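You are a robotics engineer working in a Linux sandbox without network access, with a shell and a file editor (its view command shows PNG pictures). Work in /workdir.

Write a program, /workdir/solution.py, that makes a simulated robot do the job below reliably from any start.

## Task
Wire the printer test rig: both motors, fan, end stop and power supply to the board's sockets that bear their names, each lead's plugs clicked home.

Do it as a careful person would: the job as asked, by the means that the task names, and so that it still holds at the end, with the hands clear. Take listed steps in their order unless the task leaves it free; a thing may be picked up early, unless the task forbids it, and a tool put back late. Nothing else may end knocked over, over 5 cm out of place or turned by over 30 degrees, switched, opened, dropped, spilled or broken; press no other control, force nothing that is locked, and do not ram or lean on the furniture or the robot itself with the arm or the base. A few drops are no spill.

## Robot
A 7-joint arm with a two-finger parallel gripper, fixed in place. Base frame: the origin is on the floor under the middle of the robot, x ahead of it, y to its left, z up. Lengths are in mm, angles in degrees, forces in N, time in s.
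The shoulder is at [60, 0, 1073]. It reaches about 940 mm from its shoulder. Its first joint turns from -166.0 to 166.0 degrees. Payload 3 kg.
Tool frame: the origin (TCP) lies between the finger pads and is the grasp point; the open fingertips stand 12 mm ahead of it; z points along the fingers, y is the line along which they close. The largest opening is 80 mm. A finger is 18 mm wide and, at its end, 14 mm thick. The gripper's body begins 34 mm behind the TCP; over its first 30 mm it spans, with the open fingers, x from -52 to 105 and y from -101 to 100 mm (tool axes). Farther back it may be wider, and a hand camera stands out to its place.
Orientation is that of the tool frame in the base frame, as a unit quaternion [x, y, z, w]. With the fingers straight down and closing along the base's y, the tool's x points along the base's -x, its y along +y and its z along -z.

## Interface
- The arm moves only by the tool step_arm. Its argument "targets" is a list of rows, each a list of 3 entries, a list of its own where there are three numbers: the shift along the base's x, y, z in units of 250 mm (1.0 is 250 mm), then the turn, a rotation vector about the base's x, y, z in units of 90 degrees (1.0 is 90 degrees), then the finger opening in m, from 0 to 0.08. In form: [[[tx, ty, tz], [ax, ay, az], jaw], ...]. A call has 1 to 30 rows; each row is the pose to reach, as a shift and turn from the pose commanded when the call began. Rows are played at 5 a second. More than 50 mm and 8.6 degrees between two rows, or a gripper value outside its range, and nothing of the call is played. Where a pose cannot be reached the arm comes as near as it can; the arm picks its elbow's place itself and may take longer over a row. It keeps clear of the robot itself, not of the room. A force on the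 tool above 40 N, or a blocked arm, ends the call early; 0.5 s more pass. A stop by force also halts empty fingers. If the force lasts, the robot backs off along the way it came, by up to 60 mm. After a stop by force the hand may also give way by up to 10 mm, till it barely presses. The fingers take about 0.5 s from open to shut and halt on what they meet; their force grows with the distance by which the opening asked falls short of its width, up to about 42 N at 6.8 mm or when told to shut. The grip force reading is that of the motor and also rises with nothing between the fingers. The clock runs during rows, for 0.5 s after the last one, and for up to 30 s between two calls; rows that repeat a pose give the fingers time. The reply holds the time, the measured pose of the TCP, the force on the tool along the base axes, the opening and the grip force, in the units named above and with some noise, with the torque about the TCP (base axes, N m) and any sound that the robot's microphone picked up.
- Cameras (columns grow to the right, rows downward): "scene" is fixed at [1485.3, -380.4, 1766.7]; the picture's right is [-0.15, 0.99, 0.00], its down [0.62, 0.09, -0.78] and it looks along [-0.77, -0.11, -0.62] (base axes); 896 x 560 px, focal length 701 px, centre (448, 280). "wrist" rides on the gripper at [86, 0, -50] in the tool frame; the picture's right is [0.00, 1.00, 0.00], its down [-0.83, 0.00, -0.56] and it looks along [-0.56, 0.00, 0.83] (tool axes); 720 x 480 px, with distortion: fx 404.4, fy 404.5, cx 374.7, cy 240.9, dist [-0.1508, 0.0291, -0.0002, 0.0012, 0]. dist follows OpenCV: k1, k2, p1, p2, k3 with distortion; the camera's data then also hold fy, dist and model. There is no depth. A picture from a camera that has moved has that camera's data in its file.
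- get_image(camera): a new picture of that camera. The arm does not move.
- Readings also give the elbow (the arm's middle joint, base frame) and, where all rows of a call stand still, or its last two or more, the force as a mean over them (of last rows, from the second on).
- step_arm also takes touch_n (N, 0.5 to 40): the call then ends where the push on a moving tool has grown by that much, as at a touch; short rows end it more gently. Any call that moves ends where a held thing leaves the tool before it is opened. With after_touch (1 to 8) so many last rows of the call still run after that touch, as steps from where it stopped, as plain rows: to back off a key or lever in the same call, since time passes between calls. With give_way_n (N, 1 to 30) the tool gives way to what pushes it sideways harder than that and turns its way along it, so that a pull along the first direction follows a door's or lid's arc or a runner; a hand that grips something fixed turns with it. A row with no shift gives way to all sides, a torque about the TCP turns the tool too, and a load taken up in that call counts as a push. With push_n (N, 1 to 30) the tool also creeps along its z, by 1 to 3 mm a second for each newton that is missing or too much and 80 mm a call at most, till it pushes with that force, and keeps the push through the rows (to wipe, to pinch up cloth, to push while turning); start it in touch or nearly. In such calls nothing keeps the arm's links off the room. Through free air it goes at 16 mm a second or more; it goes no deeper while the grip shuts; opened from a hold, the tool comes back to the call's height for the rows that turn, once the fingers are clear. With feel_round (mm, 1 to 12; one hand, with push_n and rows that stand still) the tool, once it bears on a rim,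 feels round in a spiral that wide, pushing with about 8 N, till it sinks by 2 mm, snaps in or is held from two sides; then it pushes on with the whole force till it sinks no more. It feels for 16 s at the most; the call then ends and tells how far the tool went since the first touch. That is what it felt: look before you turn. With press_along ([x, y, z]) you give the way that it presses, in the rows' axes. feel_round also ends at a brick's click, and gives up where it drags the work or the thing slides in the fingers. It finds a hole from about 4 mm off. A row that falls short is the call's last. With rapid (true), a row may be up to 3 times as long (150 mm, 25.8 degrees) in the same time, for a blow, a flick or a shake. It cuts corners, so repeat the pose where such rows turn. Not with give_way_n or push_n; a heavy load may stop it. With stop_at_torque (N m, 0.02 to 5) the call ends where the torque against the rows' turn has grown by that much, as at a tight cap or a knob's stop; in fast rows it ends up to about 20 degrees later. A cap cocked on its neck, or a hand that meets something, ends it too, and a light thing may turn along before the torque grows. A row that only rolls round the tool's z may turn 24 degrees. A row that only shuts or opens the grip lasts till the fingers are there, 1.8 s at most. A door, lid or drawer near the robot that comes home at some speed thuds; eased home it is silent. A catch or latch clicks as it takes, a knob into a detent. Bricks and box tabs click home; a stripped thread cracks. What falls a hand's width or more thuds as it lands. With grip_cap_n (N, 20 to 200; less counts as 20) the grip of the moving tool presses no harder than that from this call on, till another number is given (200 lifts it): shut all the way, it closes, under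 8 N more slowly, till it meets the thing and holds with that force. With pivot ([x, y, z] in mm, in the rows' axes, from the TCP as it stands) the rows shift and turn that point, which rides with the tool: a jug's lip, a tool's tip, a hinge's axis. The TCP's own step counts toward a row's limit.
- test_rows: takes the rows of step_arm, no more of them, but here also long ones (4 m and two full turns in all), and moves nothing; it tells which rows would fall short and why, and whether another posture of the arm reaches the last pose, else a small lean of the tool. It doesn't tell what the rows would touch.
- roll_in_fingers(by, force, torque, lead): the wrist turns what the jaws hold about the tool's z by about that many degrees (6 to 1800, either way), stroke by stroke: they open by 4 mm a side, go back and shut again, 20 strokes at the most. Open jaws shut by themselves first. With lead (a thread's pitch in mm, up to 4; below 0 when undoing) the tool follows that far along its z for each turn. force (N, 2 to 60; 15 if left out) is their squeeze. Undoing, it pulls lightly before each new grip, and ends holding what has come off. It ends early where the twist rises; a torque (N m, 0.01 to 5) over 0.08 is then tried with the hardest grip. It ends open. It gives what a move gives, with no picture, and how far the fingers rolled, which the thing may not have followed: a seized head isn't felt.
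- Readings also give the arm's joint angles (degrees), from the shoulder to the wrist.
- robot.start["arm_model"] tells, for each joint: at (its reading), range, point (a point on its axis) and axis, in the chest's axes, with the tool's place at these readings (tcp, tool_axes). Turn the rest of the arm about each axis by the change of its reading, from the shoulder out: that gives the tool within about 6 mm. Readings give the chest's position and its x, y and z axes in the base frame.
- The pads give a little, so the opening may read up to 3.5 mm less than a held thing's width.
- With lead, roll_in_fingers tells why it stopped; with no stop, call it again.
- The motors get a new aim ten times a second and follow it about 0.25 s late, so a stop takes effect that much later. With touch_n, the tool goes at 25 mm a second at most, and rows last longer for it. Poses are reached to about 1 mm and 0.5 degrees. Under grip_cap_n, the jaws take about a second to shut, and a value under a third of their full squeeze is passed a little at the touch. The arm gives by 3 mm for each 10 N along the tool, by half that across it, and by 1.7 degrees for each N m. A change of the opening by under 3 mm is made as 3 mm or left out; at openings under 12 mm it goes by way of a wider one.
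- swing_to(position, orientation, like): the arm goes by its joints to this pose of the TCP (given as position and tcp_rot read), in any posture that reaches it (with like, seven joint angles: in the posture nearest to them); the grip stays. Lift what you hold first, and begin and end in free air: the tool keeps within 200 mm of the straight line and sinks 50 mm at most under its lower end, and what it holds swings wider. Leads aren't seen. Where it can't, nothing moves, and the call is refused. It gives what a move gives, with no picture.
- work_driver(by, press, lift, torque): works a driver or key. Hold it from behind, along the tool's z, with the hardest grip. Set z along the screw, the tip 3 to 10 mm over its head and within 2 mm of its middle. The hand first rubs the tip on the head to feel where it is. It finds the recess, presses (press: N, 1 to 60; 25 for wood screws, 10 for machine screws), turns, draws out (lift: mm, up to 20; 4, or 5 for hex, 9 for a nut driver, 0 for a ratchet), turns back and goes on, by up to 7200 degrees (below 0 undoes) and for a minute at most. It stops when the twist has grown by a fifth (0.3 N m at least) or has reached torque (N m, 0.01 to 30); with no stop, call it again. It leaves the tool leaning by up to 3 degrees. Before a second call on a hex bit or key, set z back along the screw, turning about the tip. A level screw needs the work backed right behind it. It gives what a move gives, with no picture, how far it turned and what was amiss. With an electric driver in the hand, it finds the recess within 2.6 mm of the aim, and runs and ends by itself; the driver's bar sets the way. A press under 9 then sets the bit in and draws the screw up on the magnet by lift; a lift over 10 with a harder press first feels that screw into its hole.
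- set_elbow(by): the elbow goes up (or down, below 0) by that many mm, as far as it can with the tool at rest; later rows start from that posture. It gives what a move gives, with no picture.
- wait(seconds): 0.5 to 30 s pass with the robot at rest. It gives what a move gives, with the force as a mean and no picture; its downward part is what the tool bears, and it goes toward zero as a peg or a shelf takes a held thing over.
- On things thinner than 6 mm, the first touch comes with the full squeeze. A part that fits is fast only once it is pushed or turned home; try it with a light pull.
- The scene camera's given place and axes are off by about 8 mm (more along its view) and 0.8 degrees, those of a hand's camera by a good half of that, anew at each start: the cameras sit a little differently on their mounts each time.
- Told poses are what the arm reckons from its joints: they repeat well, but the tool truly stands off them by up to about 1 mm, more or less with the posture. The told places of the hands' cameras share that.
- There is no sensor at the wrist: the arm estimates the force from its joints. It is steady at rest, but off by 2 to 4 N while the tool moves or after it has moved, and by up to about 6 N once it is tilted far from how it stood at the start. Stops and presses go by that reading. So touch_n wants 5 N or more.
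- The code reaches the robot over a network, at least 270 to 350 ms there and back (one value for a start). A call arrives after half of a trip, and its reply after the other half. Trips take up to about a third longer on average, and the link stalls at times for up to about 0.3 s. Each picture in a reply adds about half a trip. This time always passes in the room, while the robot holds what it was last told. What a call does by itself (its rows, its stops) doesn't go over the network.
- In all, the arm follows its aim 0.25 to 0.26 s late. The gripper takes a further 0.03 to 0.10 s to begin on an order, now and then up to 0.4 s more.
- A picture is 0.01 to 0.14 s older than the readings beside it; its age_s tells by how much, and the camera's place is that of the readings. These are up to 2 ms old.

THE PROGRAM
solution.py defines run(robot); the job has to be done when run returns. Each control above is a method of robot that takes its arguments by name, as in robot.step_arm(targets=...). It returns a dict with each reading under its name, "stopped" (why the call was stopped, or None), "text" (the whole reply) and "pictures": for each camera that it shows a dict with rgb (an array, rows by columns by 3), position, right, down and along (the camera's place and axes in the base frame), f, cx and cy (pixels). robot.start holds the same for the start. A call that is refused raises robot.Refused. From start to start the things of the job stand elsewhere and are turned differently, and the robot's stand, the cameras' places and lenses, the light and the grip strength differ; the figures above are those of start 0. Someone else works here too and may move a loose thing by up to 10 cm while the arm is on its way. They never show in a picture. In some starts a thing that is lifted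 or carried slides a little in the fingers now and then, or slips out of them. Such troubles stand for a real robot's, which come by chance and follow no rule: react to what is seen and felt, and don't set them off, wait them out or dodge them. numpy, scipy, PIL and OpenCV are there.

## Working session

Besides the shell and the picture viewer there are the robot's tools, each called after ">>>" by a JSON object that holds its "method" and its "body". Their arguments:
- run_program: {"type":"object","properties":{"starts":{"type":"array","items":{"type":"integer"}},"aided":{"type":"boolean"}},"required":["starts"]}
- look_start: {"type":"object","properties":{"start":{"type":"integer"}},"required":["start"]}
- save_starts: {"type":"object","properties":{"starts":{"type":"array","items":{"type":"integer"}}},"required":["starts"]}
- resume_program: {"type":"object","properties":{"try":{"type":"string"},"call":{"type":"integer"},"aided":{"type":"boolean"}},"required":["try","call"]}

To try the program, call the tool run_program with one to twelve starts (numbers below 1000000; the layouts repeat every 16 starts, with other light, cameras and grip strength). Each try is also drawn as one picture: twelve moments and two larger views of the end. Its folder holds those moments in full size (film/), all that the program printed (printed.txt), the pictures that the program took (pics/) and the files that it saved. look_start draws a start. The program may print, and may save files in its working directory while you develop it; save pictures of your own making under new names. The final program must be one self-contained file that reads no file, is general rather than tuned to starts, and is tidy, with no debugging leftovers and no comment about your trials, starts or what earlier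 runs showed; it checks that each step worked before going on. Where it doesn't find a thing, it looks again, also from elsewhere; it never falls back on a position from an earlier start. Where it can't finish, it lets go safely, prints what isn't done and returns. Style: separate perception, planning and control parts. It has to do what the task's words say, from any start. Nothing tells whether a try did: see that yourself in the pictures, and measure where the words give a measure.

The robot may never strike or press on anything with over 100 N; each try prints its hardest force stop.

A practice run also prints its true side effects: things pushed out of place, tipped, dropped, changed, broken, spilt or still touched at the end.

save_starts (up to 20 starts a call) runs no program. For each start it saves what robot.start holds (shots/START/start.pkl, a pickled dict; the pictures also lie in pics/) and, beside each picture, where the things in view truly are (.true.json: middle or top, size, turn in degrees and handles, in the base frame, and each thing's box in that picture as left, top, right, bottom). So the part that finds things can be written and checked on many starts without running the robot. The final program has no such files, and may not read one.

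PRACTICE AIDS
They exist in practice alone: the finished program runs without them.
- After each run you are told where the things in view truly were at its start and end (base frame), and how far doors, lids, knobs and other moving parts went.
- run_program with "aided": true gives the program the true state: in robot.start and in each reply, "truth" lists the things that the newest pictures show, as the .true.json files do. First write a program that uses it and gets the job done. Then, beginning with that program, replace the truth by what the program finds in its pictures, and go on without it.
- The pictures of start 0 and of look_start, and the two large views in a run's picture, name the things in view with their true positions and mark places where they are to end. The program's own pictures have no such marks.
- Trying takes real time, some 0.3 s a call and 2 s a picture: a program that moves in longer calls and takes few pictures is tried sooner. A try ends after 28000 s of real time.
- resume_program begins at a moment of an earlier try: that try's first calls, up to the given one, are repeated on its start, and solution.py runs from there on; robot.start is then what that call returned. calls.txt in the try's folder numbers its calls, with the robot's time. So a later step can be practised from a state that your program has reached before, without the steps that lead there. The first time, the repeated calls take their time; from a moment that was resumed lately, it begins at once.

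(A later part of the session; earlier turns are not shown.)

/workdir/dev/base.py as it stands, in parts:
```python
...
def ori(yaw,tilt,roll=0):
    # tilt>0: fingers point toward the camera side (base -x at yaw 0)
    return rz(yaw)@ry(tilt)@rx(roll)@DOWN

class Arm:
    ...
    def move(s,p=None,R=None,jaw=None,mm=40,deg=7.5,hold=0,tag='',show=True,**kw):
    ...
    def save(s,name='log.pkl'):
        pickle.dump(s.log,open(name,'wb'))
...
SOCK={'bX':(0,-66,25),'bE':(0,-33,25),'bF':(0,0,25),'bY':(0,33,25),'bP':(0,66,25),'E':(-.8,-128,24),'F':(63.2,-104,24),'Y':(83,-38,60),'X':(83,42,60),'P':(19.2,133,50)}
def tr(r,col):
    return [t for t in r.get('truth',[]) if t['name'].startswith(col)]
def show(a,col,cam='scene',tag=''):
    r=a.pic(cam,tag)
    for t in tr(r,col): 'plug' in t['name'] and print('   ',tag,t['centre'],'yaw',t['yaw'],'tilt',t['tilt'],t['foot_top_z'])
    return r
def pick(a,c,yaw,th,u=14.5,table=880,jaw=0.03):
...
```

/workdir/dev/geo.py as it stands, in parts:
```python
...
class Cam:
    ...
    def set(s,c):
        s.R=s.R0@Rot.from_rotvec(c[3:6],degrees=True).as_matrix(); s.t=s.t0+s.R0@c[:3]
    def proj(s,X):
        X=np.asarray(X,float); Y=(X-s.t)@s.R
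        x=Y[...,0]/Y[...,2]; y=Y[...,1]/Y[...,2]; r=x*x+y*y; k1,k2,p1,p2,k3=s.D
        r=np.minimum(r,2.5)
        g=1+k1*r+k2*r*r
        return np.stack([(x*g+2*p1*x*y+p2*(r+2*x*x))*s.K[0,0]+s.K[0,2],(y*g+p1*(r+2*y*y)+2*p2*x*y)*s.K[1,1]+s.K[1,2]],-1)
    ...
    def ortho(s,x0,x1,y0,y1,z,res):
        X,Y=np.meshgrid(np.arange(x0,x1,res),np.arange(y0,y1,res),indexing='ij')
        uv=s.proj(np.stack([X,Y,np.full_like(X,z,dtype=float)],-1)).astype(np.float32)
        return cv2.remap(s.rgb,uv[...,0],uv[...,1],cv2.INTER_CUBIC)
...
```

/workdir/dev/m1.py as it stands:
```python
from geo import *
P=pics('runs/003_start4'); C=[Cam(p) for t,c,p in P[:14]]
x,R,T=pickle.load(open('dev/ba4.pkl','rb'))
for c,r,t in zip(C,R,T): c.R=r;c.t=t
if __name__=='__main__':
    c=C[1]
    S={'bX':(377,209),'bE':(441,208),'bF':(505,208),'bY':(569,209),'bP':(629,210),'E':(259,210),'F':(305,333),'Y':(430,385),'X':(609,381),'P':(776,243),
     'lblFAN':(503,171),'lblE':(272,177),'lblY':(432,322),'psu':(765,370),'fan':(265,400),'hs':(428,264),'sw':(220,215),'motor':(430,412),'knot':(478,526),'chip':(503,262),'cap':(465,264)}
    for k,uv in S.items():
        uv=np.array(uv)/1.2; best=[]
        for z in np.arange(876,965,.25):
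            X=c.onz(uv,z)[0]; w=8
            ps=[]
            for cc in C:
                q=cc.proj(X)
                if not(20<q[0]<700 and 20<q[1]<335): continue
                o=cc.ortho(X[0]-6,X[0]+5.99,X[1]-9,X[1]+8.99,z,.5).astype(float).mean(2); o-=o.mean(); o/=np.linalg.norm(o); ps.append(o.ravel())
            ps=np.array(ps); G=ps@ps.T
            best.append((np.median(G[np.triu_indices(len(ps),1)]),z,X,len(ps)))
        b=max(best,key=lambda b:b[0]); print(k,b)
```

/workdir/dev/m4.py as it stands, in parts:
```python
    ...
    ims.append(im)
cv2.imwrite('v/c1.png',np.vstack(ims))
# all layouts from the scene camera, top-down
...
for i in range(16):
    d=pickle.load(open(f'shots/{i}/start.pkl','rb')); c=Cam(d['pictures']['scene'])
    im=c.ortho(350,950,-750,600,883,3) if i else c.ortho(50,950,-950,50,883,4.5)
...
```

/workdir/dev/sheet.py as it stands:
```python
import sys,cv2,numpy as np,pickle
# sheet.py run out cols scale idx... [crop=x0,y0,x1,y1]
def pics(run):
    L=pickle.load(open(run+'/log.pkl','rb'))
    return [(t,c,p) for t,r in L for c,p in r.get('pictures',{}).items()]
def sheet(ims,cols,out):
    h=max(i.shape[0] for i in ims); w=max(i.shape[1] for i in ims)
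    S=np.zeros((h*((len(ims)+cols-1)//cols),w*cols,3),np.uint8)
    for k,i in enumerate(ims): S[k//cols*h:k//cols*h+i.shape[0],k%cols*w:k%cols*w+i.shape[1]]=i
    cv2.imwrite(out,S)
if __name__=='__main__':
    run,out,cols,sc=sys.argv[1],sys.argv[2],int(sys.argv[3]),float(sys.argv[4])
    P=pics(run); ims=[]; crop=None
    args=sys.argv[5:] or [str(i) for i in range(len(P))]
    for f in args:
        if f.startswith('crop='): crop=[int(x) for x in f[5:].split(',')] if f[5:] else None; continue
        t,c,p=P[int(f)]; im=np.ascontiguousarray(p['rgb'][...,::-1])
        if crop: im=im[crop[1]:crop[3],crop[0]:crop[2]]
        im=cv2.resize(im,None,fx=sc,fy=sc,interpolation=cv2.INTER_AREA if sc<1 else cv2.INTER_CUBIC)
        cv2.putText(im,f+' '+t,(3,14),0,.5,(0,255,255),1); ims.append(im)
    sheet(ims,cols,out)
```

>>> {"method": "run_program", "body": {"starts": [4], "aided": true}}

```text
start 4: the program ran to its end; ended at 40 s after 28 calls; force stops 0; side effects: rig yellow lead a is still touched; picture: runs/007_start4/film.png
truly, at the start (base frame, mm): green motor lead middle [614.0, 295.0, 883.0]; green plug middle [559.0, 349.0, 885.0], turned -117.0 degrees; green plug middle [538.0, 307.0, 885.0], turned -117.0 degrees; red fan lead middle [613.0, 216.0, 883.0]; red plug middle [547.0, 255.0, 885.0], turned -103.0 degrees; red plug middle [536.0, 208.0, 885.0], turned -103.0 degrees; yellow power lead middle [556.0, -276.0, 883.0]; yellow plug middle [481.0, -259.0, 885.0], turned -85.0 degrees; yellow plug middle [485.0, -306.0, 885.0], turned -85.0 degrees; white switch lead middle [629.0, -308.0, 883.0]; white plug middle [553.0, -319.0, 885.0], turned -64.0 degrees; white plug middle [573.0, -362.0, 885.0], turned -64.0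 degrees; blue motor lead middle [630.0, -462.0, 883.0]; blue plug middle [570.0, -415.0, 885.0], turned -110.0 degrees; blue plug middle [553.0, -460.0, 885.0], turned -110.0 degrees; glass wash jar middle [740.0, 20.0, 925.0], turned -90.0 degrees
truly, at the end (base frame, mm): green motor lead middle [614.0, 295.0, 883.0]; green plug middle [559.0, 349.0, 885.0], turned -117.0 degrees; green plug middle [538.0, 307.0, 885.0], turned -117.0 degrees; red fan lead middle [613.0, 216.0, 883.0]; red plug middle [547.0, 255.0, 885.0], turned -103.0 degrees; red plug middle [536.0, 208.0, 885.0], turned -103.0 degrees; yellow power lead middle [618.0, 79.0, 973.0]; yellow plug middle [548.0, 128.0, 958.0], turned -90.0 degrees; yellow plug middle [609.0, -3.0, 904.0], turned -36.0 degrees; white switch lead middle [629.0, -308.0, 883.0]; white plug middle [553.0, -319.0, 885.0], turned -64.0 degrees; white plug middle [573.0, -362.0, 885.0], turned -64.0 degrees; blue motor lead middle [630.0, -462.0, 883.0]; blue plug middle [570.0, -415.0, 885.0], turned -110.0 degrees; blue plug middle [553.0, -460.0, 885.0], turned -110.0 degrees; wire brush middle [740.0, 240.0, 900.0], turned -87.0 degrees
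truly, parts that move: frame corner screw turns from 0 (shut) to 1440 (open) degrees: 0 at the start, 0 to 0 on the way, 0 at the end
-0.1, 0.6, -1.2] w 15.4 19.8 q [-11 -27 -23 144  18  31 -47]  
over t 16.8 pos [558.3, 129.2, 1139.9] err [ 0.2  0.1 -0.1] F [-0.1, 0.0, -0.7] w 15.4 19.8 q [-15 -26  30 145   7  23  11]  
over t 18.6 pos [598.5, 129.4, 1051.8] err [0.4 0.3 0.7] F [-0.2, -0.3, -0.2] w 15.4 19.5 q [-32 -10  45 144 -10   8  24]  
wall t 22.3 pos [557.8, 128.9, 941.4] err [-0.3 -0.2  0.3] F [-0.2, 0.3, -0.2] w 15.4 20.1 q [-88 -15  99 153 -26 -12  44]  
     [560.0, 128.0, 934.0] yaw -90.0 tilt 54 [920.0, 948.0]
     [608.0, 20.0, 937.0] yaw -46.0 tilt 89 [930.0, 943.0]
el36 t 24.6 pos [553.2, 129.0, 941.1] err [ 0.1 -0.1  0. ] F [0.7, 0.4, 0.0] w 15.4 19.6 q [-85 -15  97 154 -26 -12  44]  
     [556.0, 128.0, 933.0] yaw -90.0 tilt 54 [919.0, 947.0]
     [608.0, 20.0, 937.0] yaw -46.0 tilt 89 [930.0, 943.0]
el45 t 26.8 pos [552.4, 128.4, 943.4] err [ 1.3 -0.7 -0.1] F [4.6, 0.1, -2.1] w 15.4 20.1 q [-83 -15  95 154 -26 -12  44]  
     [555.0, 128.0, 936.0] yaw -90.0 tilt 54 [921.0, 950.0]
     [608.0, 20.0, 937.0] yaw -46.0 tilt 89 [930.0, 943.0]
el55 t 28.9 pos [551.2, 128.5, 945.6] err [ 2.6 -0.6 -0.2] F [10.3, 0.5, -2.7] w 15.4 19.6 q [-81 -15  93 154 -26 -12  44]  
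     [554.0, 128.0, 938.0] yaw -90.0 tilt 50 [923.0, 953.0]
     [608.0, 20.0, 937.0] yaw -46.0 tilt 89 [930.0, 943.0]
el65 t 31.0 pos [548.2, 128.7, 948.5] err [ 2.5 -0.4  0.8] F [10.1, 0.4, -1.7] w 15.4 17.9 q [-78 -15  90 155 -26 -11  44]  
     [552.0, 128.0, 941.0] yaw -90.0 tilt 38 [924.0, 957.0]
     [608.0, 19.0, 936.0] yaw -44.0 tilt 88 [930.0, 943.0]
el75 t 33.3 pos [545.1, 128.8, 950.3] err [ 2.5 -0.3  1.3] F [9.3, -0.4, 1.7] w 15.4 18.1 q [-75 -15  87 155 -26 -11  44]  
     [550.0, 128.0, 943.0] yaw -90.0 tilt 28 [926.0, 960.0]
     [609.0, -2.0, 904.0] yaw -38.0 tilt 37 [887.0, 920.0]
el85 t 35.5 pos [542.0, 128.7, 951.3] err [ 2.6 -0.4  1.6] F [8.7, -0.8, 5.5] w 15.4 17.8 q [-72 -15  84 156 -26 -11  44]  
     [548.0, 128.0, 944.0] yaw -90.0 tilt 19 [927.0, 961.0]
     [609.0, -2.0, 904.0] yaw -37.0 tilt 37 [887.0, 920.0]
el90 t 37.3 pos [539.8, 129.0, 951.8] err [ 2.1 -0.1  1.9] F [5.9, -0.4, 5.2] w 15.4 17.5 q [-71 -15  83 156 -26 -11  44]  
     [547.0, 128.0, 945.0] yaw -90.0 tilt 13 [927.0, 962.0]
     [609.0, -3.0, 904.0] yaw -36.0 tilt 37 [887.0, 920.0]
up t 39.5 pos [541.0, 128.8, 964.8] err [ 0.3 -0.3 -0.1] F [1.2, 0.8, -1.6] w 15.4 31.4 q [-60 -13  72 156 -27  -8  44]  
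     [548.0, 128.0, 958.0] yaw -90.0 tilt 14 [940.0, 975.0]
     [609.0, -3.0, 904.0] yaw -36.0 tilt 37 [887.0, 920.0]
```

```bash
cd /workdir; cat > dev/e1.py <<'EOF'
def run(robot):
    a=Arm(robot)
    O=np.array([513.8,-3.9,880])
    col,k,sk=COL
    t=tr(robot.start,col+' plug')[k]
    th=50
    a.move([*t['centre'][:2],1100],ori(0,30),show=False)
    p,h=pick(a,t['centre'],t['yaw']+90,th)
    a.move(p+[0,0,270],ori(0,th-90),mm=20,tag='lift',hold=2)
    s=O+SOCK[sk]; g=s+[-(h-5.5)-.7,0,14.5+8]   # tip end level with the socket top
    a.move([g[0],g[1]+(100 if sk=='P' else -150),1160],tag='over')
    a.move(g+[0,(100 if sk=='P' else -150),90],tag='over',mm=20)
    a.move(g+[0,0,40],tag='over',mm=20,hold=2); show(a,col,'wrist')
    for dx,dy in [(-3,0),(-2,0),(-1.5,0),(-1,0),(1,0),(1.5,0),(2,0),(3,0),(0,-2.5),(0,-1.5),(0,-1),(0,1),(0,1.5),(0,2.5)]:
        a.move(g+[dx,dy,4],mm=4,hold=1,show=False)
        r=a.move(g+[dx,dy,-3.5],mm=1.5,hold=2,show=False)
        print(dx,dy,'at',np.round(np.array(r['position'])-g,1),r['mean force'],r.get('heard',''),r['stopped'])
        a.move(g+[dx,dy,4],mm=4,show=False)
    a.move(g+[0,0,4],mm=4,hold=1,show=False)
    for z in (-2,-4,-5,-6,-7,-8,-9,-10,-11,-12,-13,-14,-12,-10,-8,-6,-5,-4,-3,-2,-1,0,2,4):
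        r=a.move(g+[0,0,z],mm=1,hold=2,show=False)
        print(z,'at',np.round(np.array(r['position'])-g,1),r['mean force'],r.get('heard',''),r['stopped'])
        if z in(-4,-8,-14,4): show(a,col,'wrist')
    a.save()
COL=('yellow',0,'P')
EOF
cat dev/base.py dev/e1.py > solution.py
```

```text
(no output)
```

>>> {"method": "run_program", "body": {"starts": [4], "aided": true}}

```text
start 4: the program ran to its end; ended at 133 s after 85 calls; force stops 0; side effects: rig yellow lead a is still touched; picture: runs/008_start4/film.png
truly, at the start (base frame, mm): green motor lead middle [614.0, 295.0, 883.0]; green plug middle [559.0, 349.0, 885.0], turned -117.0 degrees; green plug middle [538.0, 307.0, 885.0], turned -117.0 degrees; red fan lead middle [613.0, 216.0, 883.0]; red plug middle [547.0, 255.0, 885.0], turned -103.0 degrees; red plug middle [536.0, 208.0, 885.0], turned -103.0 degrees; yellow power lead middle [556.0, -276.0, 883.0]; yellow plug middle [481.0, -259.0, 885.0], turned -85.0 degrees; yellow plug middle [485.0, -306.0, 885.0], turned -85.0 degrees; white switch lead middle [629.0, -308.0, 883.0]; white plug middle [553.0, -319.0, 885.0], turned -64.0 degrees; white plug middle [573.0, -362.0, 885.0], turned -64.0 degrees; blue motor lead middle [630.0, -462.0, 883.0]; blue plug middle [570.0, -415.0, 885.0], turned -110.0 degrees; blue plug middle [553.0, -460.0, 885.0], turned -110.0 degrees; glass wash jar middle [740.0, 20.0, 925.0], turned -90.0 degrees
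truly, at the end (base frame, mm): green motor lead middle [614.0, 295.0, 883.0]; green plug middle [559.0, 349.0, 885.0], turned -117.0 degrees; green plug middle [538.0, 307.0, 885.0], turned -117.0 degrees; red fan lead middle [613.0, 216.0, 883.0]; red plug middle [547.0, 255.0, 885.0], turned -103.0 degrees; red plug middle [536.0, 208.0, 885.0], turned -103.0 degrees; yellow power lead middle [588.0, 134.0, 952.0]; yellow plug middle [533.0, 128.0, 952.0], turned -90.0 degrees; yellow plug middle [565.0, 207.0, 893.0], turned -9.0 degrees; white switch lead middle [629.0, -308.0, 883.0]; white plug middle [553.0, -319.0, 885.0], turned -64.0 degrees; white plug middle [573.0, -362.0, 885.0], turned -64.0 degrees; blue motor lead middle [630.0, -462.0, 883.0]; blue plug middle [570.0, -415.0, 885.0], turned -110.0 degrees; blue plug middle [553.0, -460.0, 885.0], turned -110.0 degrees; wire brush middle [740.0, 240.0, 900.0], turned -87.0 degrees
truly, parts that move: frame corner screw turns from 0 (shut) to 1440 (open) degrees: 0 at the start, 0 to 0 on the way, 0 at the end
[-1.2 -0.2 -1.7] [-1.41, -0.66, 7.7]  None
-1 0 at [ 0.4 -0.2 -2.3] [4.33, 0.55, 1.55]  None
1 0 at [ 0.6 -0.2 -2.1] [-0.57, -0.46, 5.37]  None
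1.5 0 at [ 0.7 -0.1 -2.3] [-4.43, 1.06, 6.87]  None
2 0 at [ 1.3  0.  -2.1] [-5.31, 0.73, 7.42]  None
3 0 at [ 1.9  0.1 -2.4] [-3.71, 1.52, 4.29]  None
0 -2.5 at [-0.2 -2.3 -1.1] [-0.79, 0.31, 7.38]  None
0 -1.5 at [ 0.3 -1.4 -1.8] [-0.55, 0.84, 4.24]  None
0 -1 at [ 0.1 -0.7 -1.9] [0.62, 0.06, 4.58]  None
0 1 at [ 1.1  0.4 -2.3] [3.9, -0.13, 4.56]  None
0 1.5 at [-0.3  1.8 -1.2] [-2.82, 0.02, 7.77]  None
0 2.5 at [-0.1  2.5 -1.4] [-1.82, 0.11, 8.56]  None
-2 at [ 0.9 -0.1 -0.5] [3.43, 1.76, 0.85]  None
-4 at [ 1.   0.3 -2.3] [3.82, 2.07, 3.07]  None
     [534.0, 129.0, 946.0] yaw -90.0 tilt 6 [929.0, 963.0]
     [565.0, 207.0, 893.0] yaw -9.0 tilt 60 [877.0, 910.0]
-5 at [ 1.1 -0.1 -2.8] [2.37, 1.27, 7.16]  None
-6 at [ 1.1 -0.1 -2.8] [0.4, -0.54, 9.49]  None
-7 at [ 0.8 -0.1 -3. ] [-0.35, -0.92, 12.78]  None
-8 at [ 1.1 -0.3 -4.6] [-0.44, -0.07, 12.11]  None
     [534.0, 128.0, 943.0] yaw -90.0 tilt 6 [926.0, 960.0]
     [565.0, 207.0, 893.0] yaw -9.0 tilt 60 [877.0, 910.0]
-9 at [ 1.1 -0.3 -4.7] [-0.8, 0.04, 13.7]  None
-10 at [ 0.9 -0.1 -5.2] [-1.45, -0.62, 17.12]  None
-11 at [ 0.6 -0.2 -7.5] [-0.49, 0.0, 14.5] snap None
-12 at [ 0.6 -0.2 -7.5] [-1.69, -0.43, 19.82]  None
-13 at [ 0.6 -0.2 -7.5] [-1.59, -0.43, 19.66]  None
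-14 at [ 0.6 -0.2 -7.5] [-2.68, -0.82, 24.05]  None
     [533.0, 128.0, 941.0] yaw -90.0 tilt 6 [924.0, 958.0]
     [565.0, 207.0, 893.0] yaw -9.0 tilt 60 [877.0, 910.0]
-12 at [ 0.6 -0.2 -7.5] [-1.59, -0.43, 19.82]  None
-10 at [ 0.6 -0.2 -7.5] [0.56, 0.17, 11.56]  None
-8 at [ 0.7 -0.2 -7.5] [2.94, 0.64, 3.18]  None
     [534.0, 128.0, 941.0] yaw -90.0 tilt 6 [924.0, 958.0]
     [565.0, 207.0, 893.0] yaw -9.0 tilt 60 [877.0, 910.0]
-6 at [ 0.7 -0.2 -7.5] [5.3, 1.25, -5.15]  None
-5 at [ 0.8 -0.4 -6.5] [6.15, 1.84, -8.06]  None
-4 at [ 0.8 -0.2 -5.9] [6.34, 1.78, -8.23]  None
     [534.0, 128.0, 942.0] yaw -90.0 tilt 7 [925.0, 959.0]
     [565.0, 207.0, 893.0] yaw -9.0 tilt 60 [877.0, 910.0]
-3 at [ 1.  -0.1 -2.3] [3.95, 0.91, 0.07] pop None
-2 at [ 1.  -0.2 -1.5] [4.05, 0.81, -0.29]  None
-1 at [ 0.9 -0.1 -1. ] [3.95, 0.68, -0.6]  None
0 at [ 0.   0.4 -0.2] [1.21, 0.84, -0.88]  None
2 at [0.1 0.4 1.6] [1.2, 1.57, -0.97]  None
4 at [ 0.  -0.2  3.7] [0.33, 2.22, -0.96]  None
     [533.0, 128.0, 952.0] yaw -90.0 tilt 6 [935.0, 969.0]
     [565.0, 207.0, 893.0] yaw -9.0 tilt 60 [877.0, 910.0]
```

```bash
cd /workdir; tail -n 50 $(ls -d runs/*/ | tail -1)printed.txt | cut -c1-150
```

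```text
-3 0 at [-3.3 -0.2 -1.1] [-1.01, 0.85, 7.07]  None
-2 0 at [-1.9 -0.1 -1.5] [-1.74, 0.14, 8.29]  None
-1.5 0 at [-1.2 -0.2 -1.7] [-1.41, -0.66, 7.7]  None
-1 0 at [ 0.4 -0.2 -2.3] [4.33, 0.55, 1.55]  None
1 0 at [ 0.6 -0.2 -2.1] [-0.57, -0.46, 5.37]  None
1.5 0 at [ 0.7 -0.1 -2.3] [-4.43, 1.06, 6.87]  None
2 0 at [ 1.3  0.  -2.1] [-5.31, 0.73, 7.42]  None
3 0 at [ 1.9  0.1 -2.4] [-3.71, 1.52, 4.29]  None
0 -2.5 at [-0.2 -2.3 -1.1] [-0.79, 0.31, 7.38]  None
0 -1.5 at [ 0.3 -1.4 -1.8] [-0.55, 0.84, 4.24]  None
0 -1 at [ 0.1 -0.7 -1.9] [0.62, 0.06, 4.58]  None
0 1 at [ 1.1  0.4 -2.3] [3.9, -0.13, 4.56]  None
0 1.5 at [-0.3  1.8 -1.2] [-2.82, 0.02, 7.77]  None
0 2.5 at [-0.1  2.5 -1.4] [-1.82, 0.11, 8.56]  None
-2 at [ 0.9 -0.1 -0.5] [3.43, 1.76, 0.85]  None
-4 at [ 1.   0.3 -2.3] [3.82, 2.07, 3.07]  None
     [534.0, 129.0, 946.0] yaw -90.0 tilt 6 [929.0, 963.0]
     [565.0, 207.0, 893.0] yaw -9.0 tilt 60 [877.0, 910.0]
-5 at [ 1.1 -0.1 -2.8] [2.37, 1.27, 7.16]  None
-6 at [ 1.1 -0.1 -2.8] [0.4, -0.54, 9.49]  None
-7 at [ 0.8 -0.1 -3. ] [-0.35, -0.92, 12.78]  None
-8 at [ 1.1 -0.3 -4.6] [-0.44, -0.07, 12.11]  None
     [534.0, 128.0, 943.0] yaw -90.0 tilt 6 [926.0, 960.0]
     [565.0, 207.0, 893.0] yaw -9.0 tilt 60 [877.0, 910.0]
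-9 at [ 1.1 -0.3 -4.7] [-0.8, 0.04, 13.7]  None
-10 at [ 0.9 -0.1 -5.2] [-1.45, -0.62, 17.12]  None
-11 at [ 0.6 -0.2 -7.5] [-0.49, 0.0, 14.5] snap None
-12 at [ 0.6 -0.2 -7.5] [-1.69, -0.43, 19.82]  None
-13 at [ 0.6 -0.2 -7.5] [-1.59, -0.43, 19.66]  None
-14 at [ 0.6 -0.2 -7.5] [-2.68, -0.82, 24.05]  None
     [533.0, 128.0, 941.0] yaw -90.0 tilt 6 [924.0, 958.0]
     [565.0, 207.0, 893.0] yaw -9.0 tilt 60 [877.0, 910.0]
-12 at [ 0.6 -0.2 -7.5] [-1.59, -0.43, 19.82]  None
-10 at [ 0.6 -0.2 -7.5] [0.56, 0.17, 11.56]  None
-8 at [ 0.7 -0.2 -7.5] [2.94, 0.64, 3.18]  None
     [534.0, 128.0, 941.0] yaw -90.0 tilt 6 [924.0, 958.0]
     [565.0, 207.0, 893.0] yaw -9.0 tilt 60 [877.0, 910.0]
-6 at [ 0.7 -0.2 -7.5] [5.3, 1.25, -5.15]  None
-5 at [ 0.8 -0.4 -6.5] [6.15, 1.84, -8.06]  None
-4 at [ 0.8 -0.2 -5.9] [6.34, 1.78, -8.23]  None
     [534.0, 128.0, 942.0] yaw -90.0 tilt 7 [925.0, 959.0]
     [565.0, 207.0, 893.0] yaw -9.0 tilt 60 [877.0, 910.0]
-3 at [ 1.  -0.1 -2.3] [3.95, 0.91, 0.07] pop None
-2 at [ 1.  -0.2 -1.5] [4.05, 0.81, -0.29]  None
-1 at [ 0.9 -0.1 -1. ] [3.95, 0.68, -0.6]  None
0 at [ 0.   0.4 -0.2] [1.21, 0.84, -0.88]  None
2 at [0.1 0.4 1.6] [1.2, 1.57, -0.97]  None
4 at [ 0.  -0.2  3.7] [0.33, 2.22, -0.96]  None
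     [533.0, 128.0, 952.0] yaw -90.0 tilt 6 [935.0, 969.0]
     [565.0, 207.0, 893.0] yaw -9.0 tilt 60 [877.0, 910.0]
```

```bash
cd /workdir; cat > dev/m5.py <<'EOF'
from geo import *
P=pics('runs/003_start4'); x,R,T=pickle.load(open('dev/ba4.pkl','rb'))
C=[Cam(p,x) for t,c,p in P]
L=[('g',17,(559,349),-117),('r',18,(547,255),-103),('y',22,(481,-259),-85),('w',23,(553,-319),-64),('b',26,(570,-415),-110)]
ims=[];res=.1
for z in (891,888):
  for n,k,c,yaw in L:
    a=np.radians(yaw+90); u=np.array([np.cos(a),np.sin(a),0]); v=np.array([-np.sin(a),np.cos(a),0])
    U,V=np.meshgrid(np.arange(-22,22,res),np.arange(-15,15,res),indexing='ij')
    X=np.array([*c,z])+U[...,None]*u+V[...,None]*v
    uv=C[k].proj(X).astype(np.float32); im=cv2.remap(C[k].rgb[...,::-1],uv[...,0],uv[...,1],cv2.INTER_CUBIC)
    for g in range(-20,22,2):
        for h in range(-14,15,2): im[int((g+22)/res):int((g+22)/res)+2,int((h+15)/res):int((h+15)/res)+2]=(255,255,0) if (g and h) else (255,0,255)
        cv2.putText(im,str(g),(0,int((g+22)/res)+4),0,.35,(0,255,255))
    ims.append(im)
sheet(ims,5,'v/c1.png')
EOF
python3 dev/m5.py
```

```text
(no output)
```

View /workdir/v/c1.png

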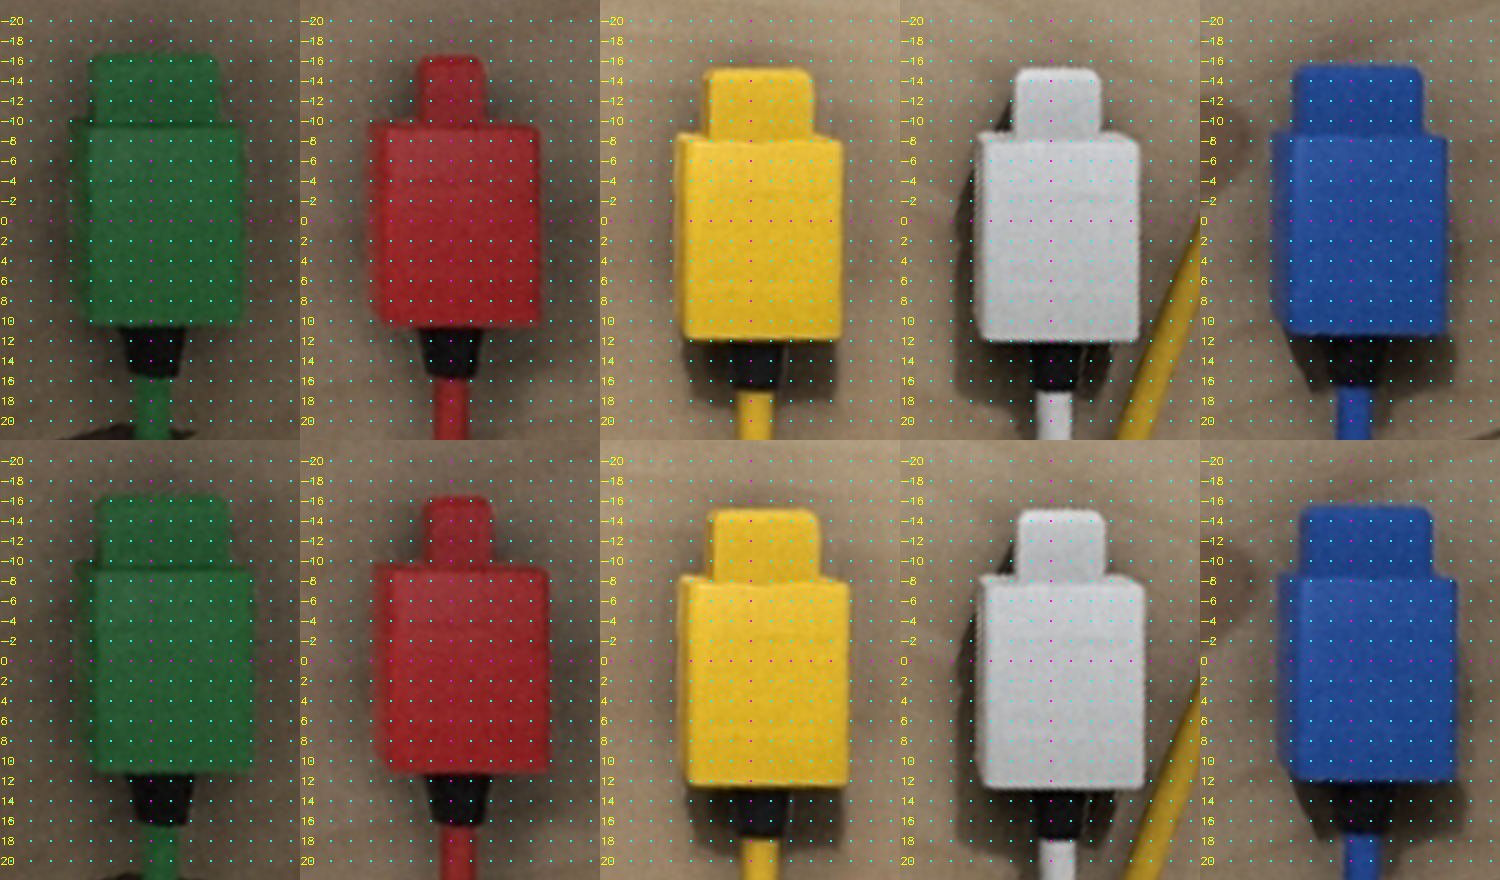

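```bash
cd /workdir; cat > dev/m6.py <<'EOF'
from m1 import *
O=np.array([513.8,-3.9]); res=.25
def view(x0,x1,y0,y1,z,idx):
    ps=[C[i].ortho(O[0]+x0,O[0]+x1-.01,O[1]+y0,O[1]+y1-.01,880+z,res) for i in idx]
    im=np.ascontiguousarray(np.median(ps,0).astype(np.uint8)[...,::-1])
    for x in range(x0,x1,10):
        cv2.putText(im,str(x),(0,int((x-x0)/res)+4),0,.35,(0,255,255))
        for y in range(y0,y1,10): cv2.circle(im,(int((y-y0)/res),int((x-x0)/res)),1,(255,255,0),-1)
    for y in range(y0,y1,20): cv2.putText(im,str(y),(int((y-y0)/res)-10,10),0,.35,(0,255,255))
    return im
a=view(-20,140,80,190,41,[0,7,13]); b=view(-20,140,-80,80,51,[0,6,1]); c=view(-20,140,-180,-70,18,[0,5,12])
cv2.imwrite('v/c1.png',np.hstack([c,b,a]))
import json
for i in range(16):
    d=pickle.load(open(f'shots/{i}/start.pkl','rb')); t=json.load(open(f'shots/{i}/pics/000_wrist.true.json'))
    im=d['pictures']['wrist']['rgb']; s=f'{i:2d} finger{np.median(im[455:470,60:100].reshape(-1,3),0).astype(int)}'
    seen=set()
    for th in t['things']:
        if 'plug' in th['name'] and 'box' in th and th['name'] not in seen:
            b=th['box']; cx,cy=(b[0]+b[2])//2,(b[1]+b[3])//2; seen.add(th['name'])
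            s+=f" {th['name'][0]}{np.median(im[cy-2:cy+3,cx-2:cx+3].reshape(-1,3),0).astype(int)}"
            w=np.median(im[max(b[1]-25,0):b[3]+25,max(b[0]-25,0):b[2]+25].reshape(-1,3),0).astype(int)
    print(s,'wood',w)
print([np.median(c.rgb[455:470,60:100].reshape(-1,3),0).astype(int).tolist() for c in C])
EOF
python3 dev/m6.py
```

```text
 0 finger[242 244 254] r[178  48  50] y[222 178  38] w[211 207 210] wood [168 145 118]
 1 finger[154 152 160] g[43 99 49] r[146  30  29] y[208 161  37] w[195 188 187] b[ 46  85 165] wood [163 138 116]
 2 finger[197 195 199] g[ 61 128  70] r[180  46  44] y[231 186  39] w[226 221 217] b[ 48  94 168] wood [182 154 124]
 3 finger[215 219 226] g[ 72 159  86] r[222  67  66] y[250 200  45] w[234 229 223] wood [186 158 121]
 4 finger[136 121  95] g[ 47 109  61] r[163  46  47] y[203 165  36] w[193 194 195] b[ 44  86 163] wood [152 134 112]
 5 finger[190 164 130] g[ 78 165  90] r[227  66  66] y[249 224  89] w[243 238 231] b[108 101  96] wood [206 170 131]
 6 finger[179 154 118] g[ 77 152  84] r[211  54  50] y[252 196  36] wood [192 156 112]
 7 finger[105 102  93] g[ 65 141  71] r[175  53  49] wood [147 121  87]
 8 finger[165 168 173] g[-9223372036854775808 -9223372036854775808 -9223372036854775808] r[-9223372036854775808 -9223372036854775808 -9223372036854775808] y[247 198  45] w[244 242 244] b[ 51 101 195] wood [188 165 136]
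 9 finger[220 223 226] g[-9223372036854775808 -9223372036854775808 -9223372036854775808] r[-9223372036854775808 -9223372036854775808 -9223372036854775808] y[228 181  36] w[215 211 203] b[ 45  89 164] wood [164 139 107]
10 finger[196 206 214] g[ 54 118  66] r[178  50  48] y[213 173  42] w[198 201 198] b[ 42  84 153] wood [159 141 116]
11 finger[225 226 226] g[ 59 125  67] r[199  59  58] y[250 201  43] w[230 223 213] b[ 52  98 174] wood [187 159 122]
12 finger[92 93 89] g[ 54 121  67] r[153  42  40] y[214 173  34] w[168 166 160] b[ 29  58 116] wood [155 135 107]
13 finger[176 173 171] g[ 52 111  58] r[176  45  43] y[206 157  28] w[197 186 176] b[ 36  72 135] wood [153 128  97]
14 finger[73 65 61] g[-9223372036854775808 -9223372036854775808 -9223372036854775808] r[-9223372036854775808 -9223372036854775808 -9223372036854775808] y[255 199  41] w[210 195 182] b[ 54  98 174] wood [197 160 121]
15 finger[200 198 198] g[-9223372036854775808 -9223372036854775808 -9223372036854775808] r[-9223372036854775808 -9223372036854775808 -9223372036854775808] y[227 177  34] w[207 199 189] b[ 43  82 151] wood [162 135 105]
[[140, 124, 102], [143, 125, 100], [151, 131, 103], [158, 136, 106], [146, 128, 101], [140, 122, 96], [133, 115, 90], [93, 81, 73], [144, 139, 132], [93, 93, 90], [150, 146, 137], [81, 75, 71], [71, 69, 66], [70, 73, 69]]
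numpy/_core/fromnumeric.py:3860: RuntimeWarning: Mean of empty slice.
  return _methods._mean(a, axis=axis, dtype=dtype,
numpy/_core/_methods.py:136: RuntimeWarning: invalid value encountered in divide
  ret = um.true_divide(
/workdir/dev/m6.py:21: RuntimeWarning: invalid value encountered in cast
  s+=f" {th['name'][0]}{np.median(im[cy-2:cy+3,cx-2:cx+3].reshape(-1,3),0).astype(int)}"
/workdir/dev/m6.py:22: RuntimeWarning: invalid value encountered in cast
  w=np.median(im[max(b[1]-25,0):b[3]+25,max(b[0]-25,0):b[2]+25].reshape(-1,3),0).astype(int)
```

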